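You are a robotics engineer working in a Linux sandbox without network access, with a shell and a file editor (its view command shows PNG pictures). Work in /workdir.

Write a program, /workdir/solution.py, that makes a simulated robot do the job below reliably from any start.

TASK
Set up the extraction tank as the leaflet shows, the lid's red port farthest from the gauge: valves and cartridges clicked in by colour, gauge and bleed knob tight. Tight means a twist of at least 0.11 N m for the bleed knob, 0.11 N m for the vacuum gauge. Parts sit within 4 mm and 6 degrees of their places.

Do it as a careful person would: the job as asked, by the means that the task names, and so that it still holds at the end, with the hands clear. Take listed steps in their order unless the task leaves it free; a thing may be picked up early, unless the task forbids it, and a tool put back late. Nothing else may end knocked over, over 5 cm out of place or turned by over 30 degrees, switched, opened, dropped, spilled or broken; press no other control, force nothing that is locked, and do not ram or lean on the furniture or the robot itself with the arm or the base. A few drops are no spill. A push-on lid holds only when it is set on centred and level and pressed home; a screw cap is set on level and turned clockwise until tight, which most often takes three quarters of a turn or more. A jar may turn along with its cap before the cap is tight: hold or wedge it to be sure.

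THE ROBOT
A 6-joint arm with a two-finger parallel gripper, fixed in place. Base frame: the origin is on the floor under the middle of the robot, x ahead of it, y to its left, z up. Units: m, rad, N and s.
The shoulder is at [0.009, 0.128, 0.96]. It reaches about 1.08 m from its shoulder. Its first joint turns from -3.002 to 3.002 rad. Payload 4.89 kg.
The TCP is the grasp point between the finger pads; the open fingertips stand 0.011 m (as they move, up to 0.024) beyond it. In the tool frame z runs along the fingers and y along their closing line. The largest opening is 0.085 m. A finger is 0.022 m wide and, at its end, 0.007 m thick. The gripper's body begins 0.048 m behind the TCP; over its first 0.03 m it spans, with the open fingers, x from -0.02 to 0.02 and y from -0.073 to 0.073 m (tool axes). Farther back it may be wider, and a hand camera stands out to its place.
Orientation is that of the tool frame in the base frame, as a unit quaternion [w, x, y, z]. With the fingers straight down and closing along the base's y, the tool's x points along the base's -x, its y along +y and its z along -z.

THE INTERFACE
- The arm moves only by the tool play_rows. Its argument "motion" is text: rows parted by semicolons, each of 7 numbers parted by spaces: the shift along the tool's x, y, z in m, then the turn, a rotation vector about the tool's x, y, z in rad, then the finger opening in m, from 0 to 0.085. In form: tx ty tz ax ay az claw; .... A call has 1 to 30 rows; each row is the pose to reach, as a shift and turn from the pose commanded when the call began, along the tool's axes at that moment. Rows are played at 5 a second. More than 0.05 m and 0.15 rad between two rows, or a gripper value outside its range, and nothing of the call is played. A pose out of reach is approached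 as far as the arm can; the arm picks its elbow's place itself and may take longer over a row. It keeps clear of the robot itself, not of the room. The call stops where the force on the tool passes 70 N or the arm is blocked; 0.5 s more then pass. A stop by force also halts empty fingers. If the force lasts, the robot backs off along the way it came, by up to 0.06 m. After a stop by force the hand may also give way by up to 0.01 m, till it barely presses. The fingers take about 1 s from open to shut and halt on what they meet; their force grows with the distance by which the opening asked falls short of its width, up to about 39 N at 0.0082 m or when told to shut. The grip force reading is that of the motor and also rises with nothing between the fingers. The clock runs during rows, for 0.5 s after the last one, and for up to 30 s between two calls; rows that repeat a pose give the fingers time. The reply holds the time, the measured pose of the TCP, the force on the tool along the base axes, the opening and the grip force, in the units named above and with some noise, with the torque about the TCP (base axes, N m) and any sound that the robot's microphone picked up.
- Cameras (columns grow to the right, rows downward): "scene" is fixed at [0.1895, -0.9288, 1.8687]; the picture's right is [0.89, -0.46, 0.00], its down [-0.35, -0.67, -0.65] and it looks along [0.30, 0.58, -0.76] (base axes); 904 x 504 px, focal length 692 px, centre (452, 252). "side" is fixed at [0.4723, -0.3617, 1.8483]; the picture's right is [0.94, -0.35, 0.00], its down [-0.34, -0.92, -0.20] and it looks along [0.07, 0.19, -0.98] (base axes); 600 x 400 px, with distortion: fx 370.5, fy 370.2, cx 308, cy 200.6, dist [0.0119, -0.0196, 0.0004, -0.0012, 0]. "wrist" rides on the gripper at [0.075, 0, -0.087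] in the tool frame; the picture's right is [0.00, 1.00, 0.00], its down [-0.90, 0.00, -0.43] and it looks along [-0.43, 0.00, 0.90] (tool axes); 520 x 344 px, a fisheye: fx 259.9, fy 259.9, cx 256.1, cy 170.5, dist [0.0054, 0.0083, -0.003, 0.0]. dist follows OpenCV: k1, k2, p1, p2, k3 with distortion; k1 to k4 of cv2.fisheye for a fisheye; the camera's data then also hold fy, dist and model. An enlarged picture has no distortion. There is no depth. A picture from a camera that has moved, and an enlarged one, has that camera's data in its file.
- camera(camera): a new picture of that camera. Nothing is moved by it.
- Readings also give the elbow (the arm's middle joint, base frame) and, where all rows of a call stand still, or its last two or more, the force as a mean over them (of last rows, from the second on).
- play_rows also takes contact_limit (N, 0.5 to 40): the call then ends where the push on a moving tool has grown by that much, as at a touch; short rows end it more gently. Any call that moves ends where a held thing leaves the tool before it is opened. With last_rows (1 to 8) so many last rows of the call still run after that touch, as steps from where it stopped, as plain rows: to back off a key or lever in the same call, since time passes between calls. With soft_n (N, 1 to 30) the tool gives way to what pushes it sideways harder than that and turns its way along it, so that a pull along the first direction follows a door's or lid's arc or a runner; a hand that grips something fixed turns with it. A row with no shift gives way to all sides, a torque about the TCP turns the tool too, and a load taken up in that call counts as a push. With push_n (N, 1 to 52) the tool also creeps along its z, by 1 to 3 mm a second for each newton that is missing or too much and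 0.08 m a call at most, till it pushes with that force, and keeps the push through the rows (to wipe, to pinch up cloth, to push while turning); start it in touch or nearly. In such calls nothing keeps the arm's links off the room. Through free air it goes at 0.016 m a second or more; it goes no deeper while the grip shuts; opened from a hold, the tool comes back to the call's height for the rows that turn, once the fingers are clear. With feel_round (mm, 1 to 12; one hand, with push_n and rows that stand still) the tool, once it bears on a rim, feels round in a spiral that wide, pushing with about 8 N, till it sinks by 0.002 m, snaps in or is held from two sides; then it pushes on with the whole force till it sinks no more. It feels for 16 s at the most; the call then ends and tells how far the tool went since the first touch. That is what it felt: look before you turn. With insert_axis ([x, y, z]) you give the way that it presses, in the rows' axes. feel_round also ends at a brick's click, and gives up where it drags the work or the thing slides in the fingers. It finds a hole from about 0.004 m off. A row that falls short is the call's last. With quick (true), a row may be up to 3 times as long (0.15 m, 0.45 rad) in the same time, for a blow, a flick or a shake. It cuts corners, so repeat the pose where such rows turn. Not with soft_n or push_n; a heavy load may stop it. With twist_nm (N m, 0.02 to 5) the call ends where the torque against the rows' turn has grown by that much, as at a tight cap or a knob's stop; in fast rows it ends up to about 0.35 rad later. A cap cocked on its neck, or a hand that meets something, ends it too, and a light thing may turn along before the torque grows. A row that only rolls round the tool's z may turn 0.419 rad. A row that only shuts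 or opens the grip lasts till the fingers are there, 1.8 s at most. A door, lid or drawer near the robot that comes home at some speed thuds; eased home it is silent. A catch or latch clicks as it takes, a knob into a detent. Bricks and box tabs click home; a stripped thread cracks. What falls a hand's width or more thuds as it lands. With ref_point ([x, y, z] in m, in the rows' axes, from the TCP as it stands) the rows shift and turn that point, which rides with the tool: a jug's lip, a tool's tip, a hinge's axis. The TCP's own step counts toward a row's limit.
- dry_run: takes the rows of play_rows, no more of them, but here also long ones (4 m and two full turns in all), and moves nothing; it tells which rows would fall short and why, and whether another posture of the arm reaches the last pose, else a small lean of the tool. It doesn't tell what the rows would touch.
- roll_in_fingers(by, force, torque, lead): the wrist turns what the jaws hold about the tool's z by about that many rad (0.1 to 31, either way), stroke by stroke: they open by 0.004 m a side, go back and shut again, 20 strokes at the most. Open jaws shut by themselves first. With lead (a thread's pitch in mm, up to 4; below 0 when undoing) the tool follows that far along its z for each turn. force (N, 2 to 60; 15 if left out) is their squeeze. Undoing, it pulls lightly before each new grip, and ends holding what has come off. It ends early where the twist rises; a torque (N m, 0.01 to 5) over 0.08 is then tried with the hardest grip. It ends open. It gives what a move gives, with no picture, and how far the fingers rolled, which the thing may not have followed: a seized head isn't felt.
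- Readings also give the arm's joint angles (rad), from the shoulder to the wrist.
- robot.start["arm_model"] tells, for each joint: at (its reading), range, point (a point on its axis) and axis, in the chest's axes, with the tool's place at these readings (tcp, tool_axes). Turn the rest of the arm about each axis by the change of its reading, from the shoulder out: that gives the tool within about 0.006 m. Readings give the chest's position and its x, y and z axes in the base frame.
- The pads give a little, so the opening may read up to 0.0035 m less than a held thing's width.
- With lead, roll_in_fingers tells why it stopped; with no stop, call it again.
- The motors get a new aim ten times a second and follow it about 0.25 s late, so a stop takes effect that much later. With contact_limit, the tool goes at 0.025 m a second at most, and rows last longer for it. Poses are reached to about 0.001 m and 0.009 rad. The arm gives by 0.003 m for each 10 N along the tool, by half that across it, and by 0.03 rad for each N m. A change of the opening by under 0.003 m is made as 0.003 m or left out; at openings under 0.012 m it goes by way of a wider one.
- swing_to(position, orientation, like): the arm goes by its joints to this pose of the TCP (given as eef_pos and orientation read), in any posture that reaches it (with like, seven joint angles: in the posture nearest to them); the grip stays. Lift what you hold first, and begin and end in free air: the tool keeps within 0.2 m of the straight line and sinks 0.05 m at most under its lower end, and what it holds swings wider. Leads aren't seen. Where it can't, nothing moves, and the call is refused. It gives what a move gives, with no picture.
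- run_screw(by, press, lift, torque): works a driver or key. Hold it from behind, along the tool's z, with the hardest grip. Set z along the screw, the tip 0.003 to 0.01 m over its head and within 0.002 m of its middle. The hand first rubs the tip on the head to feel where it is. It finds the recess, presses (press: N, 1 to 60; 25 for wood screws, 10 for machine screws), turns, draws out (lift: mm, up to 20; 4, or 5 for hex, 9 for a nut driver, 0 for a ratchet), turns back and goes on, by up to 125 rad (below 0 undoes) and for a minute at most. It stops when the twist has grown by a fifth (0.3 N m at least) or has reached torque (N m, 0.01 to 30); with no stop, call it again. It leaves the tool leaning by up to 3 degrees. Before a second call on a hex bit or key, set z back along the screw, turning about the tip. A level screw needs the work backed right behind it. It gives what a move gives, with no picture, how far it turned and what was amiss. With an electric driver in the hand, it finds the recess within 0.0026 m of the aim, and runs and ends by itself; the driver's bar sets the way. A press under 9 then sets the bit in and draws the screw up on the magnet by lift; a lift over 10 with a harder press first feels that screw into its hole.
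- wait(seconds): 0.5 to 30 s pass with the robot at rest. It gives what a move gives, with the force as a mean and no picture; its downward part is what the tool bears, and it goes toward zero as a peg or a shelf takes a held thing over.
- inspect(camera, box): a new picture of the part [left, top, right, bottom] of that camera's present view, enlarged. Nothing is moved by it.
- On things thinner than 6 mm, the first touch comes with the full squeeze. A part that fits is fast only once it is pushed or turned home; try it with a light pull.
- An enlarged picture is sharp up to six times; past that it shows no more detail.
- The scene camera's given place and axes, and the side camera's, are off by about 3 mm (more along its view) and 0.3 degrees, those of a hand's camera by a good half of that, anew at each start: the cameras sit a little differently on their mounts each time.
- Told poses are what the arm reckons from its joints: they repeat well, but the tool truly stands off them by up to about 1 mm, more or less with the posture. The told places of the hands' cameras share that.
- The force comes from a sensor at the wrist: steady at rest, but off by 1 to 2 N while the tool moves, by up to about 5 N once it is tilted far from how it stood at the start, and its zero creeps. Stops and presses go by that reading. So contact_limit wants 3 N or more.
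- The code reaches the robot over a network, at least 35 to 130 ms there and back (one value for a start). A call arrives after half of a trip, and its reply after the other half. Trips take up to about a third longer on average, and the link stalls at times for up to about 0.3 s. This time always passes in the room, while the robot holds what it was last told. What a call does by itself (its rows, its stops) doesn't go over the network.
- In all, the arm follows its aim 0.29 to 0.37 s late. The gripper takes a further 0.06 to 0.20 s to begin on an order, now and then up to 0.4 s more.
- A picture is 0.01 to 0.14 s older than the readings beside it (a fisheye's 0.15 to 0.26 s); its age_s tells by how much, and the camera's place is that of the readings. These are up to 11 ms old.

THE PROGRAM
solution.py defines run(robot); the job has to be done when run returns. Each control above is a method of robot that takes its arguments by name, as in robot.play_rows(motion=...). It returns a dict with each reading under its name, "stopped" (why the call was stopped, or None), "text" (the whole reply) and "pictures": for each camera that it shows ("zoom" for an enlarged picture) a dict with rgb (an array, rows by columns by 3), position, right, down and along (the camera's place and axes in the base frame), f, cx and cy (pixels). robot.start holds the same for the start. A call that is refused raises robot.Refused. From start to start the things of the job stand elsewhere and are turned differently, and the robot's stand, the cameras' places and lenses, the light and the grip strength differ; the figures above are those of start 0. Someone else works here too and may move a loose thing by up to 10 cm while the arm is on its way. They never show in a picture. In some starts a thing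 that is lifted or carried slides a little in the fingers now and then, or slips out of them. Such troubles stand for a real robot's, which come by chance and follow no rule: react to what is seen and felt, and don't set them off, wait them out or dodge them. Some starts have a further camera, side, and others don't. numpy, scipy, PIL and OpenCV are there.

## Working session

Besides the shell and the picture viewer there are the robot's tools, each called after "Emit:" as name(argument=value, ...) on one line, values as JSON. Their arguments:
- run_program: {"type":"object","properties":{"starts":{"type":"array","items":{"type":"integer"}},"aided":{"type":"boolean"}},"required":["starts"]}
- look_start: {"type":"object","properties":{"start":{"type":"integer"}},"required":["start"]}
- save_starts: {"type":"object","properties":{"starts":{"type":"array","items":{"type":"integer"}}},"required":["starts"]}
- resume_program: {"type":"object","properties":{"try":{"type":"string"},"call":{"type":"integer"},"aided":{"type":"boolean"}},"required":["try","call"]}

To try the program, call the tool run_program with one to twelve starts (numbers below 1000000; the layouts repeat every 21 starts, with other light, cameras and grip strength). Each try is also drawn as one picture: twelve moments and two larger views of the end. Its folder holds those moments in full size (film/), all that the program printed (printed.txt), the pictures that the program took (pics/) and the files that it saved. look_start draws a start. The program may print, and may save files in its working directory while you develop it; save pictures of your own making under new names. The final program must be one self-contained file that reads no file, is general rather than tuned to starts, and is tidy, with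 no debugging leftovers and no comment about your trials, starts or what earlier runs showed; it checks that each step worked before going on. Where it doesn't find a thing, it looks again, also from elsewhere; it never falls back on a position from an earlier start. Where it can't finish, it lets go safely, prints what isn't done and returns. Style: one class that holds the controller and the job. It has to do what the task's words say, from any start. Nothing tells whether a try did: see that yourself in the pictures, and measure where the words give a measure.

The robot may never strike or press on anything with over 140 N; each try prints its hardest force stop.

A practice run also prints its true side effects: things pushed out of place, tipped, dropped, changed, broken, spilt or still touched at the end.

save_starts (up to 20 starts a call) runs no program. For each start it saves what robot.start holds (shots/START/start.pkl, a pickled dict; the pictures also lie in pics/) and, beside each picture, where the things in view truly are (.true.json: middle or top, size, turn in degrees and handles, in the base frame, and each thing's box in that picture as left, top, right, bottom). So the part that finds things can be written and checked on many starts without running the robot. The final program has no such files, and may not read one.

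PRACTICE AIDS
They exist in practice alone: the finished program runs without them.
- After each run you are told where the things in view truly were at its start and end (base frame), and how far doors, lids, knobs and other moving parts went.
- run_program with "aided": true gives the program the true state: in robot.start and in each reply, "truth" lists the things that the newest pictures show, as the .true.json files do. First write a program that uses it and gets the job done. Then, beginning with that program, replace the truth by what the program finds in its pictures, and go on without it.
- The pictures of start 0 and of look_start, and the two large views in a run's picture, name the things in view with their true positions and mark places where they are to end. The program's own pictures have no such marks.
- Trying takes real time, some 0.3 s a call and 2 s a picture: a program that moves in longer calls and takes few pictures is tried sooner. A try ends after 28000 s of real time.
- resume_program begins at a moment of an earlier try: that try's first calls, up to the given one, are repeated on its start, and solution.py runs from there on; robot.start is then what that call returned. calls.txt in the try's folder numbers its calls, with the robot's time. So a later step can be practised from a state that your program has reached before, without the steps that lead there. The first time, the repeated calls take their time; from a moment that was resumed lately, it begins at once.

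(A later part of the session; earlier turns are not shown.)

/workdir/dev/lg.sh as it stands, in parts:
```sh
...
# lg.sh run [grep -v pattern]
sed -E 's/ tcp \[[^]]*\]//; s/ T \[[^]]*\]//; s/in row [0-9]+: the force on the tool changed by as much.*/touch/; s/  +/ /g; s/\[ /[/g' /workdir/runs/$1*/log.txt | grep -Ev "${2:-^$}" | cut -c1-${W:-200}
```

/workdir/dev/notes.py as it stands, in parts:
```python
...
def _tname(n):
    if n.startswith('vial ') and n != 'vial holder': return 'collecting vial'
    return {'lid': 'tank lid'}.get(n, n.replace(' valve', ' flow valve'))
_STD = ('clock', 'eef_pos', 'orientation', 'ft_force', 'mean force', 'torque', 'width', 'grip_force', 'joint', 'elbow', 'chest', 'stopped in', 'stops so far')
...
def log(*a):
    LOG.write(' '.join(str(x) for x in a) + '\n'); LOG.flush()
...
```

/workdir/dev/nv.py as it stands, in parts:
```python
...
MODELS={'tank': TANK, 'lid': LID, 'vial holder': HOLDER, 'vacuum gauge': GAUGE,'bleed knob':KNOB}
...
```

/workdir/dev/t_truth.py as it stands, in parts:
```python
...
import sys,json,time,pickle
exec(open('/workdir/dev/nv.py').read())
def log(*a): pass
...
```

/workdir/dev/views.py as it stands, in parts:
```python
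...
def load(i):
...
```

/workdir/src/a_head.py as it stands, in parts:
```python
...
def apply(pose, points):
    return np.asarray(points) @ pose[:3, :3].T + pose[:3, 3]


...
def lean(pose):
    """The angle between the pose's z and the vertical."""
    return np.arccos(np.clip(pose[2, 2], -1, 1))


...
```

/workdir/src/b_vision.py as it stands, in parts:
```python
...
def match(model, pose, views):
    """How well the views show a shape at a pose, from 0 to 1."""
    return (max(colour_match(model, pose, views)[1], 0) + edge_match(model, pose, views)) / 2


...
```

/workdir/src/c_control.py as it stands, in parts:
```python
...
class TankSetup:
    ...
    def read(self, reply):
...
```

```bash
cd /workdir; grep -n "" runs/026_start17/log.txt | cut -c1-220 | sed -n 40,100p
```

```text
40:[738|333] in hand vial holder at [841.2 -99.4 877.5] tilt 2.9 q 0.80 moved [ 1.2 -0.6  0.6] [-0.8  2.4  0.1] | err [-0.8 -0.4  1.5] tilt 1 (17)
41:[747|336] lowered 2.5 vial holder tcp [ 846.8 -101.5  832.9] w 15.5 F [ 0.1  0.2 -0.5] T [-0.01, 0.01, 0.05] in row 27: the force on the tool changed by as much  
42:[756|344] follow tank at [ 843.2 -122.5  806.9] tilt 0.0 q 0.97 moved [ 0.1 -0.4 -0. ] [-0.   0.   0.2] (18)
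43:[756|344] confirm vial holder at [ 845.4 -100.7  790.3] tilt 0.2 q 0.95 moved [ 2.3 -0.2  0.9] [ -0.2   0.2 179.5] | err [ 0.4 -0.7  1.3] tilt 0 (19)
44:== checkpoint 344 before vial 4
45:[767|353] examine vial 4 at [ 723.5 -236.9  776.8] tilt 0.0 q 0.43 | err [0.5 0.1 0.8] tilt 0 (20)
46:mouth [np.float64(0.14), 0.0]
47:[767|353] plan angle=0 firm=5.0 foot=36.0 rise=0.0 merit=11.4 open=38.0 vial 4 tcp [ 706.7 -346.1  895.7] w 26.0 F [ 0.1 -0.4 -0.9] T [0.07, 0.01, 0.0]  
48:[773|356] late vial 4 at [ 723.5 -236.9  776.8] tilt 0.0 q 0.33 moved [0. 0. 0.] [0. 0. 0.] | err [0.5 0.1 0.8] tilt 0 (21)
49:[781|362] closed vial 4 tcp [ 723.6 -236.7  808.3] w 19.9 F [ 0.4 -0.2 -0.6] T [-0.01, 0.0, 0.02]  
50:[788|366] in hand vial 4 at [845.9 -27.9 821.4] tilt 0.6 q 0.81 moved [ 0.2  0.4 -0.4] [-0.4 -0.5 -0. ] | err [ 0.9 -0.9  0.4] tilt 0 (22)
51:[795|371] lowered 0.7 vial 4 tcp [845.5 -29.3 819.2] w 19.9 F [-0.1  0.  -0.4] T [-0.01, -0.04, 0.03] in row 10: the force on the tool changed by as much  
52:[805|379] follow tank at [ 843.2 -122.2  806.9] tilt 0.0 q 0.98 moved [-0.   0.3 -0. ] [ 0.  -0.  -0.1] (23)
53:[805|379] confirm vial holder at [ 845.4 -100.5  790.2] tilt 0.2 q 0.94 moved [ 2.3 -0.3  0.7] [ -0.3   0.  179.6] | err [ 0.4 -0.5  1.2] tilt 0 (24)
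54:[805|379] confirm vial 4 at [845.5 -28.7 787. ] tilt 0.6 q 0.82 moved [ 0.3  0.1 -0.1] [-0.5 -0.5 -0. ] | err [0.5 0.3 0. ] tilt 0 (25)
55:== checkpoint 379 before vial 1
56:[815|388] examine vial 1 at [ 892.6 -420.3  775.7] tilt 0.0 q 0.50 | err [ 0.6 -0.3 -0.3] tilt 0 (26)
57:mouth [np.float64(0.17), 0.0]
58:[815|388] plan angle=15 firm=5.0 foot=37.4 rise=0.0 merit=11.2 open=38.0 vial 1 tcp [ 836.9 -506.8  902.7] w 29.6 F [-0.3  0.4 -0.8] T [-0.12, -0.04, -0.01]  
59:[820|391] late vial 1 at [ 892.6 -420.3  775.7] tilt 0.0 q 0.69 moved [-0.  0. -0.] [0. 0. 0.] | err [ 0.6 -0.3 -0.3] tilt 0 (27)
60:[827|395] closed vial 1 tcp [ 885.1 -415.8  810.5] w 19.1 F [-0.5  0.8 -1.1] T [-0.22, -0.11, -0.02]  
61:[834|399] in hand vial 1 at [ 844.9 -171.6  825.6] tilt 2.0 q 0.93 moved [-0.5  0.1  2.9] [-0.1 -2.2 -0. ] | err [-0.1 -0.6  0.6] tilt 1 (28)
62:[840|404] lowered -2.5 vial 1 tcp [ 840.3 -165.   819.4] w 19.1 F [-0.8  0.4  0.9] T [-0.12, -0.08, 0.02]  
63:[850|412] follow tank at [ 843.2 -122.2  806.9] tilt 0.0 q 0.97 moved [ 0.1 -0.1 -0. ] [-0.  0.  0.] (29)
64:[850|412] confirm vial holder at [ 845.3 -100.3  790.4] tilt 0.2 q 0.93 moved [ 2.1 -0.   0.9] [-4.000e-01 -1.000e-01  1.795e+02] | err [ 0.3 -0.3  1.4] tilt 0 (30)
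65:[850|412] confirm vial 1 at [ 845.  -172.4  787.2] tilt 1.0 q 0.69 moved [-0.2  0.1 -0.1] [ 1.  -0.6  0. ] | err [-0.  -0.4  0.2] tilt 0 (31)
66:== checkpoint 412 before vial 3
67:[861|421] examine vial 3 at [ 646.4 -153.9  776.8] tilt 0.0 q 0.41 | err [0.4 0.1 0.8] tilt 0 (32)
68:mouth [np.float64(0.21), 0.0]
69:[861|421] plan angle=0 firm=5.0 foot=36.0 rise=0.0 merit=11.4 open=38.0 vial 3 tcp [ 634.6 -264.4  895.5] w 30.4 F [ 0.1 -0.2 -1. ] T [0.06, 0.0, 0.0]  
70:[867|424] late vial 3 at [ 646.4 -153.9  776.8] tilt 0.0 q 0.57 moved [-0. -0.  0.] [0. 0. 0.] | err [0.4 0.1 0.8] tilt 0 (33)
71:[875|430] closed vial 3 tcp [ 646.3 -154.4  808.3] w 19.1 F [-0.1 -0.1 -0.9] T [-0.01, -0.04, 0.02]  
72:[882|434] in hand vial 3 at [846.1 -67.8 821.3] tilt 0.6 q 0.83 moved [ 0.2  0.2 -0.3] [-0.  -0.5 -0. ] | err [ 1.1 -0.8  0.3] tilt 0 (34)
73:[889|439] lowered 0.2 vial 3 tcp [845.5 -68.1 819.1] w 19.1 F [0.  0.2 0.1] T [-0.04, -0.03, 0.01] in row 10: the force on the tool changed by as much  
74:[898|447] follow tank at [ 843.1 -122.1  806.9] tilt 0.0 q 0.98 moved [-0.1  0.1 -0. ] [-0.   0.   0.2] (35)
75:[898|447] confirm vial holder at [ 845.2 -100.1  790.3] tilt 0.4 q 0.95 moved [ 2.1 -0.   0.9] [-1.000e-01  6.000e-01  1.794e+02] | err [ 0.2 -0.1  1.3] tilt 0 (36)
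76:[898|447] confirm vial 3 at [845.8 -68.2 787.8] tilt 1.0 q 0.47 moved [-0.4  0.1  0.7] [0.5 0.5 0. ] | err [ 0.8 -0.2  0.8] tilt 0 (37)
77:== checkpoint 447 before vial 2
78:[909|456] examine vial 2 at [ 789.2 -297.1  777.2] tilt 0.0 q 0.44 | err [ 0.2 -0.1  1.2] tilt 0 (38)
79:mouth [np.float64(0.27), 0.0]
80:[909|456] plan angle=0 firm=5.0 foot=36.0 rise=0.0 merit=11.4 open=38.0 vial 2 tcp [ 769.1 -405.6  895.7] w 30.4 F [ 0.7 -0.2 -0.8] T [0.05, 0.1, 0.0]  
81:[914|459] late vial 2 at [ 789.2 -297.1  777.2] tilt 0.0 q 0.37 moved [ 0. -0.  0.] [0. 0. 0.] | err [ 0.2 -0.1  1.2] tilt 0 (39)
82:[922|465] closed vial 2 tcp [ 789.5 -296.6  809.4] w 19.9 F [ 0.1  0.2 -0.7] T [-0.05, -0.01, 0.02]  
83:[929|469] in hand vial 2 at [ 846.6 -131.9  822.3] tilt 0.8 q 0.80 moved [ 0.5  0.4 -0.7] [-0.5 -0.5 -0. ] | err [ 0.6 -0.9  0.3] tilt 1 (40)
84:[936|474] lowered 0.8 vial 2 tcp [ 844.8 -131.8  820.4] w 19.9 F [ 0.4  0.1 -0.5] T [-0.04, 0.0, 0.02] in row 10: the force on the tool changed by as much  
85:[946|482] follow tank at [ 843.2 -122.   806.9] tilt 0.0 q 0.98 moved [ 0.   0.1 -0. ] [ 0.  -0.  -0.1] (41)
86:[946|482] confirm vial holder at [ 845.2 -100.1  790.3] tilt 0.3 q 0.92 moved [ 2.1 -0.   0.8] [ -0.4   0.3 179.5] | err [ 0.2 -0.1  1.3] tilt 0 (42)
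87:[946|482] confirm vial 2 at [ 845.  -132.3  788.2] tilt 1.3 q 0.49 moved [-0.   0.2  0.8] [ 1.1 -0.1 -0. ] | err [ 0.  -0.3  1.2] tilt 0 (43)
88:== checkpoint 482 before lid
89:[957|491] examine lid at [817.4 150.1 775.3] tilt 0.4 q 0.91 | err [ 0.4  0.1 -0.7] tilt 0 (44)
90:[957|491] plan angle=0 firm=5.0 foot=6.5 rise=0.0 merit=11.5 open=33.6 lid tcp [856.7  30.9 930.7] w 29.6 F [ 0.  -0.2 -0.7] T [0.0, -0.02, 0.0]  
91:[962|494] late lid at [817.4 150.1 775.3] tilt 0.4 q 0.91 moved [-0.  0. -0.] [0. 0. 0.] | err [ 0.4  0.1 -0.7] tilt 0 (45)
92:[971|500] closed lid tcp [817.1 150.3 803.8] w 16.0 F [ 0.3  0.2 -0.4] T [-0.24, 0.0, -0.02]  
93:[977|504] in hand lid at [844.9 -99.2 863.5] tilt 0.3 q 0.91 moved [0.3 0.5 0.3] [0.1 0.  0.5] | err [-0.1 -0.2 -0.5] tilt 1 (46)
94:[983|509] lowered 6.0 lid tcp [ 843.5 -100.5  874.7] w 16.0 F [-0.3  0.1 -2.8] T [-0.03, -0.05, 0.0] in row 5: the force on the tool changed by as much a 
95:    call 510 play_rows: the tool went since the first touch: [-0.0007, -0.001, -0.0048]
96:[1001|511] felt -0.4 lid tcp [ 842.6 -101.6  868.3] w 16.0 F [ 1.   3.7 -0.2] T [-0.23, -0.16, 0.0] in row 1: the force on the tool changed by as much a 
97:[1011|519] follow lid at [ 842.8 -101.2  840. ] tilt 0.0 q 0.96 moved [0.1 0.1 0. ] [-0.1 -0.5 -0. ] | err [ 0.8 -0.2 -2. ] tilt 0 (47)
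98:[1011|519] confirm lid at [ 842.8 -101.2  841.4] tilt 0.2 q 0.96 moved [-0.4 -1.2  0.9] [ 0.1  0.7 -0. ] | err [ 0.8 -0.2 -0.6] tilt 0 (48)
99:== checkpoint 519 before blue valve
100:[1022|528] examine blue valve at [750.9 152.4 756.7] tilt 88.7 q 0.72 | err [ 0.9 -0.6  0.7] tilt 90 (49)
```

```bash
cd /workdir; sed -n '100,150p' runs/026_start17/log.txt | sed -E 's/ T \[[^]]*\]//; s/in row [0-9]+: the force on the tool changed by as much.*/touch/; s/  +/ /g' | cut -c1-230
```

```text
[1022|528] examine blue valve at [750.9 152.4 756.7] tilt 88.7 q 0.72 | err [ 0.9 -0.6 0.7] tilt 90 (49)
[1022|528] restage upright=False angle=None blue valve tcp [792.8 50.6 913.2] w 26.0 F [ 0.2 0.1 -0.8] 
[1030|531] late blue valve at [750.9 152.4 756.8] tilt 88.7 q 0.71 moved [-0.1 -0. 0.1] [0.2 0.1 0. ] | err [ 0.9 -0.6 0.8] tilt 90 (50)
[1038|537] closed blue valve tcp [755.8 152.3 774.1] w 37.2 F [ 0.5 0.1 -0.4] 
[1046|541] in hand blue valve at [691.7 -99.1 773.9] tilt 92.9 q 0.86 moved [ 1.1 0. -1.1] [-0.7 -2.9 -0. ] | err [-0.3 -0.1 1.9] tilt 91 (51)
[1051|546] lowered -0.2 blue valve tcp [ 694.3 -104.8 774.4] w 37.2 F [ 0.2 0.5 -0.5] touch
[1065|557] examine blue valve at [693.3 -99.4 758.2] tilt 91.8 q 0.81 | err [ 0.3 -0.4 2.2] tilt 90 (52)
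[1065|557] plan angle=-60 firm=4.8 foot=16.0 rise=5.5 merit=7.7 open=34.7 blue valve tcp [ 693.6 -211.1 912.6] w 47.7 F [ 0. -0.5 -0.4] 
[1074|560] late blue valve at [693.2 -99.8 757.7] tilt 91.9 q 0.93 moved [-0.5 -0.3 0.4] [ 0.1 -0. 0. ] | err [ 0.2 -0.8 1.7] tilt 90 (53)
[1082|566] closed blue valve tcp [ 676.7 -112.9 777.7] w 16.0 F [0.1 0.3 0.1] 
[1094|571] in hand blue valve at [ 845.4 -172.8 872.6] tilt 0.6 q 0.57 moved [-1.7 -0.3 0.2] [0.5 0.6 0. ] | err [-0.6 0.2 0.6] tilt 2 (54)
[1099|576] lowered 18.8 blue valve tcp [ 823. -173. 876.5] w 16.0 F [-0.8 0.4 -0.2] touch
[1102|579] bear 6 h 18.7 dF [-0.6 0.2 2.9] blue valve tcp [ 822.9 -173. 876.4] w 16.0 F [-1. 0.7 1.8] 
[1105|581] bear 9 h 18.8 dF [-0.5 0.4 4.8] blue valve tcp [ 823. -173.1 876.4] w 16.0 F [-1. 0.9 3.6] 
[1108|584] bear 9 h 18.7 dF [-0.5 0.5 6.6] blue valve tcp [ 822.9 -173.1 876.3] w 16.0 F [-0.9 1. 5.4] 
[1110|586] bear 12 h 18.8 dF [-2.7 1.2 7.1] blue valve tcp [ 823. -173.2 876.4] w 16.0 F [-3.1 1.7 5.9] 
[1110|586] TROUBLE the blue valve did not go into its place tcp [ 823. -173.2 876.4] w 16.0 F [-3.1 1.7 5.9] 
 call 588 play_rows: stopped in row 30: the force on the tool passed its limit at 181 N (the readings are from after the stop); the commanded pose is now the measured one
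[1130|596] follow lid at [ 863.9 -107.3 841.4] tilt 0.0 q 0.95 moved [21.1 -6.2 0.1] [ 0. -0.2 5.1] | err [-0.1 -0.3 -0.6] tilt 0 (55)
== checkpoint 596 before green valve
[1141|605] examine green valve at [651.8 21.5 757.8] tilt 93.2 q 0.88 | err [0.8 0.5 0.8] tilt 94 (56)
[1141|605] plan angle=45 firm=5.0 foot=13.5 rise=8.0 merit=7.1 open=34.7 green valve tcp [670.7 -87. 912.4] w 26.9 F [ 0.9 -0.1 -0.8] 
[1150|608] late green valve at [651.6 20.8 757.7] tilt 93.2 q 0.95 moved [ 0. -0.2 0.7] [0. 0.1 0. ] | err [ 0.6 -0.2 0.7] tilt 94 (57)
[1158|614] closed green valve tcp [649. -0.8 774.3] w 16.4 F [ 2.1 -1.6 -0.2] 
[1168|618] in hand green valve at [ 868. -139.4 871.9] tilt 0.5 q 0.45 moved [0.3 0.1 0.8] [-0.1 -0.4 -0. ] | err [-0. -0.4 0.9] tilt 1 (58)
[1170|620] lowered 17.1 green valve tcp [ 851.9 -150. 875.2] w 16.4 F [ 0.5 -0.6 -1.5] touch
[1174|623] bear 6 h 16.7 dF [-1.2 -0.9 0. ] green valve tcp [ 851.8 -149.3 874.8] w 16.4 F [-0.3 -1.4 -0.9] 
[1176|625] bear 9 h 14.8 dF [-2.9 0.2 0.5] green valve tcp [ 852.3 -149.4 872.9] w 16.4 F [-2. -0.3 -0.5] 
[1179|628] bear 9 h 13.1 dF [-1. -1.6 2.2] green valve tcp [ 851.6 -148.7 871.3] w 16.4 F [-0. -2.1 1.3] 
[1181|630] bear 12 h 13.0 dF [-3.6 -1.3 4. ] green valve tcp [ 851.9 -148.7 871.2] w 16.4 F [-2.6 -1.7 3. ] 
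[1185|633] bear 15 h 11.6 dF [-2.5 -1.3 6.7] green valve tcp [ 851.8 -149. 869.8] w 16.4 F [-1.6 -1.8 5.7] 
[1185|633] stuck 11.6 green valve tcp [ 851.8 -149. 869.8] w 16.4 F [-1.6 -1.8 5.7] 
[1199|642] press touch 13.2 green valve tcp [ 866.4 -139.6 892.6] w 0.0 F [ 0.2 0. -0.1] touch
[1202|643] press 2 4.3 green valve tcp [ 867. -139.7 883.7] w 0.0 F [-1.9 -1.5 9.1] 
[1204|644] press 5 3.8 green valve tcp [ 867.2 -139.9 883.2] w 0.0 F [-3.2 -1.3 13.5] 
[1206|645] press 8 3.1 green valve tcp [ 867.2 -139.6 882.5] w 0.0 F [-2.7 -1.6 16.8] 
 call 646 play_rows: heard: snap
[1207|646] press 11 -1.5 green valve tcp [ 866.8 -140. 877.9] w 0.0 F [-4.6 -1.1 14.8] heard: snap
[1217|653] follow lid at [ 864.2 -106.3 841.4] tilt 0.0 q 0.94 moved [0.4 1. 0. ] [ 0. -0. 0.] | err [ 0.2 -0.3 -0.6] tilt 0 (59)
== checkpoint 653 before red valve
[1228|662] examine red valve at [718.8 38.3 756.7] tilt 89.4 q 0.85 | err [0.8 0.3 0.7] tilt 90 (60)
[1228|662] restage upright=False angle=-1.5707963267948966 red valve tcp [743.1 -68.9 912.9] w 0.0 F [ 0.7 -0.4 -0.7] 
[1237|665] late red valve at [718.9 38.2 756.7] tilt 89.5 q 0.82 moved [-0. -0.2 -0. ] [0.1 0.1 0. ] | err [0.9 0.2 0.7] tilt 90 (61)
[1245|671] closed red valve tcp [718.9 37.9 774.1] w 16.4 F [ 0.4 -0.1 -0.3] 
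[1254|675] in hand red valve at [ 692.6 -100.4 772.7] tilt 90.9 q 0.86 moved [ 0.3 0.4 -0.8] [-0.2 -0.7 0. ] | err [ 0.6 -0.4 0.7] tilt 91 (62)
[1259|680] lowered 3.2 red valve tcp [692.9 -99.7 778.1] w 16.4 F [ 0.2 0.7 -0.4] touch
[1272|691] examine red valve at [ 690.7 -100.2 758.1] tilt 94.7 q 0.85 | err [ 0.7 -0.2 1.1] tilt 94 (63)
[1272|691] plan angle=-45 firm=5.0 foot=13.5 rise=8.0 merit=7.9 open=34.7 red valve tcp [ 694. -209.2 912.2] w 26.5 F [ 0.3 -0.2 -0.6] 
[1280|694] late red valve at [ 690.6 -100.2 757.9] tilt 94.7 q 0.93 moved [-0.2 -0.1 0.1] [ 0.1 -0. -0. ] | err [ 0.6 -0.2 0.9] tilt 94 (64)
[1286|699] TROUBLE the fingers met something beside the red valve tcp [674.5 -86.4 780.2] w 34.4 F [-2.1 1.7 -1. ] touch
[1297|706] follow lid at [ 864.1 -106.3 841.4] tilt 0.0 q 0.95 moved [-0.1 0. 0. ] [0. 0. 0.1] | err [ 0.1 -0.3 -0.6] tilt 0 (65)
```

```bash
cd /workdir; cat > dev/tl.sh <<'EOF'
#!/bin/bash
# tl.sh RUN from to : compact log lines between two call numbers
awk -v a=$2 -v b=$3 '{ if (match($0,/^\[[0-9]+\|([0-9]+)\]/)) { s=substr($0,RSTART,RLENGTH); sub(/^\[[0-9]+\|/,"",s); sub(/\]/,"",s); c=s+0 } if (c>=a && c<=b) print }' /workdir/runs/$1/log.txt | sed -E 's/ T \[[^]]*\]//; s/in row [0-9]+: the force on the tool changed by as much.*/touch/; s/  +/ /g; s/\[ /[/g; s/ \]/]/g; s/np.float64//g' | grep -Ev "${4:-^$}" | cut -c1-${W:-190}
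EOF
chmod +x dev/tl.sh; grep -h -c TROUBLE runs/026_*/log.txt | tr '\n' ' '; for r in runs/026_*; do echo $r; grep -E "TROUBLE|left the tool" $r/log.txt | cut -c1-90; done
```

```text
0 10 1 5 8 1 0 0 0 5 runs/026_start1
runs/026_start12
[676|292] TROUBLE the vial holder does not sit in its place  tcp [ 561.8 -676.3  956.3] w 
[810|391] TROUBLE there is no room for the fingers at the vial 3  tcp [ 383.8 -655.7  895.
[837|407] TROUBLE there is no room for the fingers at the vial 3  tcp [ 386.9 -656.   893.
[977|493] TROUBLE there is no room for the fingers at the vial 3  tcp [ 386.1 -656.   894.
    call 730 play_rows: heard: thud / stopped in row 16: the held thing left the tool; the
[1340|730] TROUBLE the arm stopped in row 16: the held thing left the tool; the commanded 
[1546|869] TROUBLE the red valve did not go into its place  tcp [ 637.1 -562.7  877.7] w 1
[2211|1312] TROUBLE the yellow cartridge does not stand in its place  tcp [ 627.1 -591.1  
[2366|1436] TROUBLE the yellow cartridge was not found  tcp [ 234.5 -870.3 1005.8] w 0.0 F
[2557|1587] TROUBLE the yellow cartridge was not found  tcp [ 894.7 -277.9 1008.6] w 0.0 F
[2747|1738] TROUBLE the yellow cartridge was not found  tcp [ 230.  -872.8 1006.9] w 0.0 F
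runs/026_start14
[1658|901] TROUBLE the blue cartridge did not go into its place  tcp [ 753.  -449.5  914.6
runs/026_start15
[1493|863] TROUBLE the blue cartridge did not go into its place  tcp [843.8 -39.6 896.4] w
[1684|993] TROUBLE the fingers met something beside the yellow cartridge  tcp [686.5  38.5
[1726|1017] TROUBLE the fingers met something beside the yellow cartridge  tcp [686.4  37.
[1931|1161] TROUBLE the blue cartridge did not go into its place  tcp [849.9 -40.9 904.1] 
[2072|1253] TROUBLE the blue cartridge is no longer where it was  tcp [744.1 -33.  843.6] 
runs/026_start17
[1110|586] TROUBLE the blue valve did not go into its place  tcp [ 823.  -173.2  876.4] w 
[1286|699] TROUBLE the fingers met something beside the red valve  tcp [674.5 -86.4 780.2]
[1322|723] TROUBLE the fingers met something beside the red valve  tcp [673.5 -85.8 780.3]
[1526|854] TROUBLE the blue valve did not go into its place  tcp [ 855.2 -176.2  875.8] w 
[1589|900] TROUBLE the red valve did not go into its place  tcp [859.6 -52.5 876.6] w 16.8
[1770|1024] TROUBLE there is no room for the fingers at the blue valve  tcp [ 885.3 -232.5
[1791|1040] TROUBLE there is no room for the fingers at the blue valve  tcp [ 847.  -255.4
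[1812|1056] TROUBLE there is no room for the fingers at the blue valve  tcp [ 866.2 -249.2
runs/026_start2
[1249|666] TROUBLE the green valve is no longer where it was  tcp [696.5  84.1 803. ] w 34
runs/026_start3
runs/026_start4
runs/026_start5
runs/026_start7
[117|64] TROUBLE there is no room for the fingers at the bleed knob  tcp [ 770.7 -409.   8
[144|80] TROUBLE there is no room for the fingers at the bleed knob  tcp [ 770.1 -409.7  8
[170|96] TROUBLE there is no room for the fingers at the bleed knob  tcp [ 769.5 -409.2  8
[196|112] TROUBLE there is no room for the fingers at the bleed knob  tcp [ 770.6 -409.5  
[223|128] TROUBLE there is no room for the fingers at the bleed knob  tcp [ 769.3 -408.8  
```

```bash
cd /workdir; cat > dev/t_inhand.py <<'EOF'
exec(open('/workdir/dev/nv.py').read())
import sys
def tname(n):
    if n.startswith('vial ') and n != 'vial holder': return 'collecting vial'
    return {'lid': 'tank lid'}.get(n, n.replace(' valve', ' flow valve'))
for f in sorted(glob.glob(f'/workdir/runs/{sys.argv[1]}/n*_in_*{sys.argv[2]}*.pkl')):
    d=Record(**pickle.load(open(f,'rb'))); m=MODELS[d.name]
    T=[t for t in d.truth if t['name']==tname(d.name)]
    if not T: print(f,'no truth'); continue
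    c=apply(d.pose,m.middle); b=apply(d.before,m.middle)
    t=min(T,key=lambda t:np.linalg.norm(c-t['centre']))
    tool=d.views[0]['tool']; R=tool[:3,:3]
    ang=np.degrees(np.arccos(-tool[2,:3]@[0,0,1]*1.0))
    print(f.split('/')[-2][9:],f.split('/')[-1][:4],d.name[:9].ljust(9),'tool %.0f'%ang,'pred',((b-t['centre'])@d.before[:3,:3]*1e3).round(1),'fit',((c-t['centre'])@d.before[:3,:3]*1e3).round(1),'tilt pred %.1f fit %.1f true'%(np.degrees(lean(d.before)),np.degrees(lean(d.pose))),t.get('tilt'))
EOF
python3 dev/t_inhand.py '026_*' valve; python3 - <<'EOF'
import pickle,glob
d=pickle.load(open(glob.glob('/workdir/runs/026_start17/n054*.pkl')[0],'rb'))
print([t for t in d['truth'] if 'blue flow' in t['name']])
EOF
```

```text
1 n045 red valve tool 0 pred [0.1 0.7 1.6] fit [0.4 1.3 0.1] tilt pred 0.4 fit 0.6 true 1
1 n049 yellow va tool 0 pred [0.7 1.3 0. ] fit [ 0.4  1.5 -1. ] tilt pred 90.2 fit 89.3 true 90
1 n052 yellow va tool 45 pred [ 1.6 -0.   0.3] fit [ 1.7 -0.2  0.2] tilt pred 0.4 fit 0.8 true 0
1 n056 blue valv tool 60 pred [ 0.5 -0.8  0.3] fit [-0.  -1.4  0.1] tilt pred 0.3 fit 0.7 true 1
1 n060 green val tool 37 pred [0.9 1.5 0.4] fit [2.2 1.5 1.3] tilt pred 0.3 fit 1.1 true 1
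12 n055 green val tool 0 pred [ 0.3  0.3 -0.4] fit [ 0.6  0.2 -0.3] tilt pred 0.4 fit 0.9 true 1
12 n059 blue valv tool 0 pred [ 0.3 -0.3 -0.1] fit [ 0.7 -0.5 -0.6] tilt pred 90.0 fit 89.5 true 90
12 n062 blue valv tool 45 pred [ 1.2  0.3 -0.1] fit [1.3 0.4 0.2] tilt pred 0.1 fit 0.3 true 1
12 n069 yellow va tool 60 pred [-0.4 -0.4  0.8] fit [-0.4 -0.1  0.6] tilt pred 0.3 fit 1.8 true 1
12 n073 red valve tool 45 pred [ 1.7 -0.2 -0. ] fit [ 1.1 -0.1 -0.1] tilt pred 0.1 fit 1.3 true 2
12 n077 red valve tool 0 pred [-0.4 -0.3  0.5] fit [-0.  -0.5  0.7] tilt pred 0.3 fit 1.4 true 1
14 n048 blue valv tool 1 pred [-0.3  0.7  0.2] fit [ 0.4  0.5 -0.1] tilt pred 0.5 fit 1.1 true 1
14 n052 green val tool 45 pred [ 0.4  0.1 -0.9] fit [ 0.7 -0.1 -0. ] tilt pred 90.0 fit 88.8 true 89
14 n055 green val tool 45 pred [-0.4  0.4  0.5] fit [-0.2  0.1 -0.8] tilt pred 0.3 fit 1.1 true 2
14 n059 yellow va tool 0 pred [ 0.2 -0.6  0.5] fit [ 0.4 -0.8  0.7] tilt pred 89.9 fit 90.1 true 90
14 n062 yellow va tool 45 pred [-0.6  0.3  0.9] fit [0.5 0.3 0.2] tilt pred 0.2 fit 1.2 true 1
14 n066 red valve tool 0 pred [ 0.6 -0.9  2. ] fit [ 0.9 -0.9  0.2] tilt pred 90.1 fit 89.9 true 87
14 n069 red valve tool 52 pred [ 0.4 -0.   0.7] fit [ 0.5  0.4 -0.4] tilt pred 0.2 fit 0.3 true 1
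15 n048 red valve tool 0 pred [-1.   0.4  1. ] fit [-0.5  0.4  0.3] tilt pred 0.1 fit 1.0 true 1
15 n052 blue valv tool 0 pred [-0.5  0.1  0.1] fit [-0.1  0.1  0.5] tilt pred 0.2 fit 0.6 true 0
15 n056 green val tool 1 pred [-1.6 -0.7 -1. ] fit [-0.4 -1.1  1.3] tilt pred 89.8 fit 90.4 true 88
15 n059 green val tool 53 pred [0.6 0.2 1.4] fit [-0.2 -0.6  0.7] tilt pred 0.3 fit 1.3 true 2
15 n063 yellow va tool 0 pred [1.4 2.4 4.4] fit [0.1 2.5 4.8] tilt pred 90.3 fit 90.3 true 88
15 n066 yellow va tool 45 pred [ 0.9 -0.1  1.2] fit [ 0.7  0.3 -0.1] tilt pred 0.3 fit 0.8 true 2
17 n051 blue valv tool 0 pred [0.7 0.1 1.4] fit [1.9 0.1 0.3] tilt pred 90.0 fit 92.9 true 91
17 n054 blue valv tool 60 pred [2.3 0.2 0.4] fit [ 0.6 -0.2  0.6] tilt pred 0.3 fit 0.6 true 2
17 n058 green val tool 45 pred [-0.5 -0.4  0.1] fit [-0.2 -0.3  0.9] tilt pred 0.2 fit 0.5 true 1
17 n062 red valve tool 0 pred [ 0.4 -0.4  0.1] fit [ 0.7  0.1 -0.7] tilt pred 90.2 fit 90.9 true 91
17 n071 yellow va tool 52 pred [0.8 0.4 1.1] fit [-0.1 -0.3  0.4] tilt pred 0.4 fit 1.3 true 1
17 n075 blue valv tool 45 pred [-1.  -0.7 -0.2] fit [-1.  -0.4  0.8] tilt pred 0.2 fit 0.9 true 1
17 n079 red valve tool 45 pred [ 1.4 -0.   0.2] fit [0.7 0.2 0.1] tilt pred 0.3 fit 1.0 true 2
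17 n080 red valve tool 45 pred [ 0.9 -0.9  0.4] fit [ 0.8 -0.6  0.6] tilt pred 0.2 fit 1.2 true 2
17 n084 red valve tool 45 pred [ 1.5 -0.1  0.7] fit [0.8 0.1 0.3] tilt pred 0.1 fit 1.4 true 3
2 n045 yellow va tool 0 pred [ 0.5 -0.9 -0.3] fit [ 0.4 -0.5 -1.2] tilt pred 0.2 fit 1.0 true 1
2 n049 blue valv tool 0 pred [0.4 0.1 0.5] fit [ 0.6  0.1 -0.3] tilt pred 0.3 fit 0.8 true 0
2 n053 red valve tool 0 pred [ 0.3  0.  -0.4] fit [ 0.7 -0.1 -1. ] tilt pred 0.2 fit 0.4 true 0
2 n060 green val tool 0 pred [-0.2 -0.2  1.4] fit [ 0.6 -0.4  1.1] tilt pred 90.0 fit 91.7 true 90
2 n063 green val tool 53 pred [-0.2  0.2 -0.7] fit [-0.8  0.4 -0.7] tilt pred 0.4 fit 1.4 true 2
3 n045 yellow va tool 0 pred [-0.4 -0.3 -0.1] fit [ 0.5 -0.3 -0.5] tilt pred 0.3 fit 0.5 true 0
3 n049 blue valv tool 0 pred [-1.  -0.3  0.4] fit [-0.1 -0.6 -0.3] tilt pred 0.2 fit 0.4 true 0
3 n053 red valve tool 0 pred [-1.   0.3 -0.7] fit [-0.2  0.3 -1.1] tilt pred 0.3 fit 0.9 true 0
3 n057 green val tool 45 pred [ 0.4 -0.   0.7] fit [ 0.2 -0.  -0.4] tilt pred 0.1 fit 0.9 true 0
4 n045 red valve tool 1 pred [ 0.1 -0.3  0.5] fit [ 0.4 -0.8 -0.5] tilt pred 0.4 fit 0.4 true 1
4 n049 yellow va tool 0 pred [ 0.1 -0.2  0.9] fit [ 0.9 -0.5 -0.1] tilt pred 0.2 fit 0.7 true 0
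4 n053 green val tool 60 pred [ 0.1 -0.8 -0.4] fit [ 1.2 -0.7 -0.4] tilt pred 0.3 fit 0.2 true 0
4 n057 blue valv tool 0 pred [0.9 0.9 0.4] fit [ 0.7  0.9 -0.6] tilt pred 89.9 fit 94.1 true 91
4 n060 blue valv tool 53 pred [ 0.8 -0.2  0.4] fit [ 0.8 -0.3 -0.1] tilt pred 0.0 fit 0.9 true 2
5 n045 blue valv tool 0 pred [0.7 0.2 0.7] fit [-0.2  0.8 -0.7] tilt pred 0.2 fit 1.0 true 1
5 n049 green val tool 45 pred [ 0.4 -0.4 -0.1] fit [-0.   0.1 -0.4] tilt pred 0.1 fit 1.1 true 2
5 n053 red valve tool 0 pred [0.6 0.5 0.2] fit [1.  0.4 0.7] tilt pred 89.7 fit 88.0 true 89
5 n056 red valve tool 45 pred [ 0.5 -0.5  0.5] fit [ 0.   0.2 -0.1] tilt pred 0.2 fit 0.3 true 1
5 n060 yellow va tool 0 pred [-0.1 -0.1  0.6] fit [-0.5  0.1 -0. ] tilt pred 90.2 fit 90.3 true 91
5 n063 yellow va tool 52 pred [ 0.8  0.1 -1. ] fit [ 0.5  0.1 -0.9] tilt pred 0.2 fit 2.5 true 4
[{'name': 'blue flow valve', 'centre': [0.846, -0.173, 0.872], 'size': [0.017, 0.017, 0.036], 'yaw': 153.0, 'tilt': 2, 'foot_top_z': [0.854, 0.891]}]
```

```bash
cd /workdir; dev/tl.sh 026_start17 785 1030 'late|checkpoint|press [0-9]'
```

```text
[1464|820] survey tcp [780.3 -552.7 1006.6] w 0.0 F [-0. 0.9 -1.1] 
[1484|829] examine blue valve at [663.5 -113.7 757.3] tilt 90.7 q 0.84 | err [0.5 0.3 1.3] tilt 90 (73)
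[1484|829] plan angle=45 firm=5.0 foot=13.5 rise=8.0 merit=8.0 open=34.7 blue valve tcp [659.5 -224.2 912.2] w 0.0 F [0.4 0.4 -0.6] 
[1503|838] closed blue valve tcp [643.7 -119. 774.2] w 16.8 F [-0.1 0.1 -1.7] 
[1513|842] in hand blue valve at [871. -178.2 872.8] tilt 0.9 q 0.45 moved [0. 0.3 1.] [-0. -1.1 -0.] | err [-1. -0.2 0.8] tilt 1 (75)
[1515|844] lowered 18.4 blue valve tcp [854. -175.5 875.5] w 16.8 F [-0.8 0.4 -1.8] touch
[1519|847] bear 6 h 18.9 dF [0.5 -0.5 3.1] blue valve tcp [854.8 -176. 875.9] w 16.8 F [-0.6 0.9 1.9] 
[1521|849] bear 9 h 18.9 dF [-1.2 0. 4.8] blue valve tcp [855.2 -176.2 875.9] w 16.8 F [-2.4 1.4 3.6] 
[1524|852] bear 9 h 18.8 dF [0.2 -0.5 6.5] blue valve tcp [855.1 -176.1 875.8] w 16.8 F [-1. 0.9 5.3] 
[1526|854] bear 12 h 18.8 dF [-2.3 0.5 8.4] blue valve tcp [855.2 -176.2 875.8] w 16.8 F [-3.5 1.8 7.2] 
[1526|854] TROUBLE the blue valve did not go into its place tcp [855.2 -176.2 875.8] w 16.8 F [-3.5 1.8 7.2] 
[1538|863] follow lid at [864.4 -107.1 841.4] tilt 0.0 q 0.93 moved [-0. -0.2 0.] [0. 0. 0.] | err [0.4 -0.1 -0.6] tilt 0 (76)
[1548|872] examine red valve at [690.6 -100.4 757.9] tilt 94.5 q 0.79 | err [-0.4 -0.4 0.9] tilt 94 (77)
[1548|872] plan angle=-45 firm=5.0 foot=13.5 rise=8.0 merit=7.9 open=34.7 red valve tcp [691. -210.9 912.5] w 26.5 F [0.3 0.2 -1.4] 
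[1564|881] closed red valve tcp [673.9 -86.1 773.4] w 16.8 F [-2. 1.6 -1.3] 
[1573|885] in hand red valve at [858.3 -34.6 872.1] tilt 1.0 q 0.92 moved [-0.7 0.2 -0.1] [-0.1 0.8 -0.] | err [0.3 -0.6 0.1] tilt 2 (79)
[1578|890] lowered 18.9 red valve tcp [859.5 -52.4 876.6] w 16.8 F [2.3 -2. 0.3] touch
[1581|893] bear 6 h 18.9 dF [-0.1 0.4 2.8] red valve tcp [859.5 -52.5 876.6] w 16.8 F [1.9 -1.5 2.6] 
[1583|895] bear 9 h 18.9 dF [0.8 -1.5 6.4] red valve tcp [859.4 -52.4 876.6] w 16.8 F [2.8 -3.4 6.2] 
[1587|898] bear 9 h 18.9 dF [0.7 -1.4 6.4] red valve tcp [859.4 -52.4 876.6] w 16.8 F [2.8 -3.3 6.2] 
[1589|900] bear 12 h 19.0 dF [-1.7 -0.9 9.4] red valve tcp [859.6 -52.5 876.6] w 16.8 F [0.3 -2.8 9.2] 
[1589|900] TROUBLE the red valve did not go into its place tcp [859.6 -52.5 876.6] w 16.8 F [0.3 -2.8 9.2] 
[1596|904] in hand red valve at [691.7 -100.8 782.6] tilt 1.2 q 0.84 moved [-0. 0.4 0.2] [-0.2 1. 0.] | err [0.7 -0.8 0.6] tilt 2 (80)
[1602|909] lowered -0.7 red valve tcp [708.4 -104.9 786.8] w 16.8 F [1.8 -1.3 1.] touch
[1614|918] follow lid at [873.8 -108.5 841.4] tilt 0.0 q 0.91 moved [9.2 -2.2 0.] [-0. -0. -1.2] | err [-0.2 -0.5 -0.6] tilt 0 (81)
[1625|927] examine red valve at [659.7 -96.7 758.3] tilt 95.3 q 0.72 | err [-0.3 0.3 1.3] tilt 94 (82)
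[1625|927] plan angle=-45 firm=5.0 foot=13.5 rise=8.0 merit=7.8 open=34.7 red valve tcp [692.4 -210.6 912.7] w 27.3 F [0.7 0.1 -0.8] 
[1640|936] closed red valve tcp [638.4 -94.3 773.4] w 16.8 F [-1.5 1. -1.5] 
[1649|940] in hand red valve at [869.2 -35.8 872.3] tilt 1.4 q 0.93 moved [-0.7 0.2 -0.4] [-0. 1.6 -0.] | err [0.2 -0.8 0.3] tilt 3 (84)
[1655|945] lowered 19.1 red valve tcp [870.1 -54.1 876.2] w 16.8 F [2.3 -1.9 0.6] touch
[1658|948] bear 6 h 19.0 dF [-0.3 0.2 2.9] red valve tcp [870.2 -54.2 876.1] w 16.8 F [2.3 -1.4 2.3] 
[1660|950] bear 9 h 19.1 dF [-2.4 -1.7 6.1] red valve tcp [870.4 -54.3 876.1] w 16.8 F [0.2 -3.3 5.5] 
 call 951 play_rows: the tool went since the first touch: [-0.0006, -0.0011, -0.007] / stopped in row 8: it sank and bears again, or is held from two sides; the commanded pose is now the mea
[1668|954] bear 9 h 12.0 dF [-1.9 -1.4 4.7] red valve tcp [869.8 -55.2 869.] w 16.8 F [0.7 -3.1 4.] 
[1670|956] bear 12 h 11.6 dF [0.1 -1.8 8.1] red valve tcp [869.9 -55.1 868.6] w 16.8 F [2.7 -3.5 7.5] 
[1673|959] bear 15 h 11.5 dF [-2.2 -1. 9.] red valve tcp [870.1 -55.1 868.5] w 16.8 F [0.4 -2.6 8.4] 
[1673|959] stuck 11.5 red valve tcp [870.1 -55.1 868.5] w 16.8 F [0.4 -2.6 8.4] 
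[1690|968] press touch 13.0 red valve tcp [868.4 -36.3 892.4] w 0.0 F [-0.1 0.5 -0.4] touch
 call 972 play_rows: heard: snap
[1708|979] follow lid at [873.7 -108. 841.4] tilt 0.0 q 0.93 moved [-0.1 0.4 0.] [0. 0. 0.] | err [0.7 -0. -0.6] tilt 0 (85)
[1751|1015] survey tcp [821.5 -466.7 1007.4] w 0.0 F [-0.3 0.8 -1.] 
[1770|1024] examine blue valve at [845.5 -145.7 774.8] tilt 37.5 q 0.54 | err [-7.5 21.3 -72.2] tilt 94 (86)
[1770|1024] TROUBLE there is no room for the fingers at the blue valve tcp [885.3 -232.5 912.1] w 0.0 F [0.6 -0. -0.8] 
```

```bash
cd /workdir; python3 dev/t_inhand.py '026_*' cartridge | cut -c1-130; dev/tl.sh 026_start15 835 875 'checkpoint|press [0-9]'
```

```text
1 n064 green car tool 38 pred [-1.8  0.5  1.4] fit [-2.   0.8  2.3] tilt pred 0.1 fit 1.4 true 1
1 n068 blue cart tool 0 pred [1.2 1.1 0. ] fit [ 1.   1.5 -0.9] tilt pred 90.0 fit 90.6 true 90
1 n071 blue cart tool 45 pred [-1.  -0.  -0.2] fit [-1.4 -0.   1.7] tilt pred 0.6 fit 0.7 true 1
1 n075 red cartr tool 0 pred [0.1 1.  1. ] fit [1.1 1.1 1.2] tilt pred 89.9 fit 88.5 true 88
1 n078 red cartr tool 45 pred [0.4 1.9 1.7] fit [-0.1  2.1  1.5] tilt pred 0.3 fit 1.0 true 1
1 n082 yellow ca tool 46 pred [0.2 1.1 0.8] fit [0.3 1.6 1.4] tilt pred 0.2 fit 0.8 true 1
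12 n081 green car tool 45 pred [-0.2  0.4  0.6] fit [-0.   0.9  1.9] tilt pred 0.1 fit 0.1 true 0
12 n085 yellow ca tool 45 pred [-2.  -0.3  1.9] fit [-0.8 -0.3  0.9] tilt pred 0.3 fit 2.3 true 1
12 n089 red cartr tool 37 pred [-0.4 -0.5  1. ] fit [-0.4 -0.5  0.8] tilt pred 0.3 fit 0.3 true 1
12 n093 blue cart tool 45 pred [ 0.  -0.6  1.1] fit [ 1.3 -0.5  1.7] tilt pred 0.1 fit 5.1 true 1
12 n101 yellow ca tool 30 pred [-1.   0.7  1.9] fit [-1.4  0.   2.4] tilt pred 0.2 fit 3.8 true 9
14 n073 blue cart tool 0 pred [ 0.1  0.7 -0.4] fit [-0.   0.6 -0.1] tilt pred 89.9 fit 90.1 true 90
14 n076 blue cart tool 37 pred [-0.6 -0.   1.2] fit [-0.4 -0.2  1.4] tilt pred 0.1 fit 0.6 true 0
14 n077 blue cart tool 37 pred [0.1 0.6 0.1] fit [0.  0.6 0.5] tilt pred 0.2 fit 0.7 true 0
14 n081 green car tool 45 pred [0.2 0.3 0.2] fit [ 0.  -0.   0.2] tilt pred 0.1 fit 0.5 true 1
14 n085 blue cart tool 37 pred [-0.1  0.3  0.5] fit [ 0.  -0.3  0.7] tilt pred 0.2 fit 0.5 true 0
14 n089 red cartr tool 0 pred [-0.6 -0.   0.5] fit [-0.   0.1  0.1] tilt pred 90.2 fit 89.8 true 90
14 n092 red cartr tool 46 pred [-0.6  0.8  0.5] fit [-0.8  0.4  0.7] tilt pred 0.3 fit 0.8 true 0
14 n096 yellow ca tool 0 pred [-0.3  1.   0.3] fit [-0.   0.6  0.5] tilt pred 90.1 fit 89.5 true 90
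14 n099 yellow ca tool 38 pred [-1.1  0.1  0.1] fit [-1.  -0.1  0.7] tilt pred 0.5 fit 1.0 true 0
15 n070 blue cart tool 0 pred [-0.3  0.3  0.4] fit [0.1 0.5 0.9] tilt pred 90.3 fit 90.1 true 90
15 n073 blue cart tool 45 pred [-0.6 -0.   0.5] fit [-0.4 -0.7  1.1] tilt pred 0.0 fit 0.4 true 1
15 n074 blue cart tool 42 pred [ 0.7 -0.1  0.3] fit [ 0.3 -0.4  1.4] tilt pred 2.7 fit 2.5 true 3
15 n078 red cartr tool 37 pred [-1.9  0.3  0.6] fit [-1.4  0.6  1. ] tilt pred 0.3 fit 0.5 true 1
15 n082 yellow ca tool 0 pred [-1.5 -0.1 -1.1] fit [-1.2 -0.7  0.9] tilt pred 90.0 fit 86.9 true 89
15 n091 green car tool 45 pred [-0.3  0.7 -0.3] fit [-0.7  0.3 -0.4] tilt pred 0.2 fit 0.5 true 0
15 n095 blue cart tool 46 pred [0.4 0.5 1.4] fit [ 0.1 -0.4  1.7] tilt pred 0.4 fit 0.5 true 0
15 n096 blue cart tool 43 pred [0.9 0.8 0.5] fit [-0.3  0.   1.5] tilt pred 1.0 fit 0.8 true 1
15 n100 yellow ca tool 45 pred [ 0.2 -0.3  1.7] fit [ 0.6 -0.9  1.9] tilt pred 0.6 fit 1.4 true 2
15 n107 blue cart tool 30 pred [-0.7  0.3 -0.5] fit [-0.1  0.7 -0.1] tilt pred 0.2 fit 1.0 true 1
2 n067 red cartr tool 30 pred [0.1 0.  0.4] fit [-0.2  0.2  0.2] tilt pred 0.1 fit 0.3 true 1
2 n071 green car tool 52 pred [-0.3  0.1 -0.2] fit [ 0.4  0.1 -0. ] tilt pred 0.4 fit 0.9 true 1
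2 n075 yellow ca tool 52 pred [-0.2 -0.2  0.9] fit [ 0.1 -0.1  0.2] tilt pred 0.2 fit 0.2 true 0
2 n079 blue cart tool 0 pred [ 2.  -1.1 -0.2] fit [-0.2 -0.5 -0.2] tilt pred 89.9 fit 90.8 true 91
2 n082 blue cart tool 52 pred [ 0.3 -0.5  0.4] fit [-0.8 -0.3  0.6] tilt pred 0.1 fit 1.3 true 1
3 n061 yellow ca tool 30 pred [-0.7 -0.  -0.5] fit [-0.8 -0.2  0.2] tilt pred 0.2 fit 0.5 true 1
3 n065 blue cart tool 52 pred [ 0.2 -0.2  0.4] fit [ 0.5 -0.2  0.9] tilt pred 0.1 fit 0.4 true 1
3 n069 green car tool 45 pred [-0.3  0.1 -0.2] fit [-0.1  0.1  0.6] tilt pred 0.3 fit 0.7 true 0
3 n073 red cartr tool 60 pred [-0.1 -0.2 -0.8] fit [-0.1 -0.2 -0.4] tilt pred 0.0 fit 1.4 true 1
4 n064 yellow ca tool 30 pred [0.2 0.4 0.4] fit [-0.6 -0.2  0.8] tilt pred 0.2 fit 0.5 true 1
4 n068 green car tool 45 pred [1.3 0.1 0.1] fit [ 1.3 -0.1  1. ] tilt pred 0.3 fit 0.4 true 1
4 n072 blue cart tool 45 pred [ 0.1 -0.4  0.2] fit [ 0.7 -0.2  1.4] tilt pred 0.2 fit 1.0 true 1
4 n076 red cartr tool 0 pred [ 0.6 -0.   0.2] fit [0.4 0.1 0.2] tilt pred 90.3 fit 91.0 true 91
4 n079 red cartr tool 45 pred [0.7 0.  0.9] fit [ 0.2 -0.4  3.3] tilt pred 0.3 fit 0.8 true 0
5 n067 red cartr tool 1 pred [0.3 1.  0.4] fit [1.  0.8 0.6] tilt pred 90.3 fit 88.2 true 88
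5 n070 red cartr tool 38 pred [ 0.2 -0.5  1.2] fit [ 0.  -0.1  2.2] tilt pred 0.3 fit 0.5 true 0
5 n074 blue cart tool 0 pred [ 0.4 -0.4  0.4] fit [ 0.2  0.2 -0.4] tilt pred 90.3 fit 90.9 true 91
5 n077 blue cart tool 45 pred [ 0.2  0.5 -0.3] fit [0.1 1.  1.8] tilt pred 0.1 fit 0.3 true 0
5 n081 green car tool 45 pred [-2.   0.9 -0.4] fit [-1.   0.6  0.3] tilt pred 0.3 fit 1.0 true 1
5 n085 yellow ca tool 45 pred [-0.   0.3  0.2] fit [-0.6  0.5 -0.4] tilt pred 0.3 fit 0.0 true 1
[1450|835] examine blue cartridge at [705.8 49.5 757.2] tilt 87.6 q 0.83 | err [-1.2 0.5 0.2] tilt 88 (71)
[1450|835] plan angle=-45 firm=5.0 foot=18.1 rise=0.0 merit=8.4 open=33.7 blue cartridge tcp [733.1 -57.1 912.4] w 84.4 F [0.4 0.2 -0.2] 
[1459|838] late blue cartridge at [705.8 49. 756.9] tilt 87.6 q 0.92 moved [-0.3 -0.4 0.3] [0. 0. 0.] | err [-1.2 0. -0.1] tilt 88 (72)
[1468|844] closed blue cartridge tcp [701.9 45.8 774.7] w 15.2 F [1.2 -1.1 -0.7] 
[1477|848] in hand blue cartridge at [838.2 -23.8 908.1] tilt 0.4 q 0.66 moved [0.3 -0.7 0.5] [-0.1 -0.4 -0.] | err [-0.8 0.2 1.1] tilt 1 (73)
[1482|853] lowered 8.5 blue cartridge tcp [843.7 -40.2 897.6] w 15.2 F [3.3 0.9 3.] touch
[1486|856] bear 6 h 8.6 dF [0.3 0.9 2.8] blue cartridge tcp [843.7 -40.2 897.6] w 15.2 F [2.7 1.1 4.3] 
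[1488|858] bear 9 h 7.7 dF [-0.3 -0. 5.7] blue cartridge tcp [843.9 -39.9 896.7] w 15.2 F [2.1 0.2 7.2] 
[1491|861] bear 9 h 7.7 dF [-0.2 0. 5.6] blue cartridge tcp [843.9 -39.9 896.7] w 15.2 F [2.2 0.3 7.1] 
[1493|863] bear 12 h 7.4 dF [0.5 -1.2 8.5] blue cartridge tcp [843.8 -39.6 896.4] w 15.2 F [2.9 -0.9 10.] 
[1493|863] TROUBLE the blue cartridge did not go into its place tcp [843.8 -39.6 896.4] w 15.2 F [2.9 -0.9 10.] 
[1500|867] in hand blue cartridge at [692.1 49.6 806.4] tilt 2.5 q 0.82 moved [-0.4 -0.3 1.1] [-0. 0.2 0.] | err [0.1 -0.4 1.4] tilt 3 (74)
 call 870 play_rows: stopped in row 1: the force on the tool passed its limit at 74 N (the readings are from after the stop); the commanded pose is now the measured one
```

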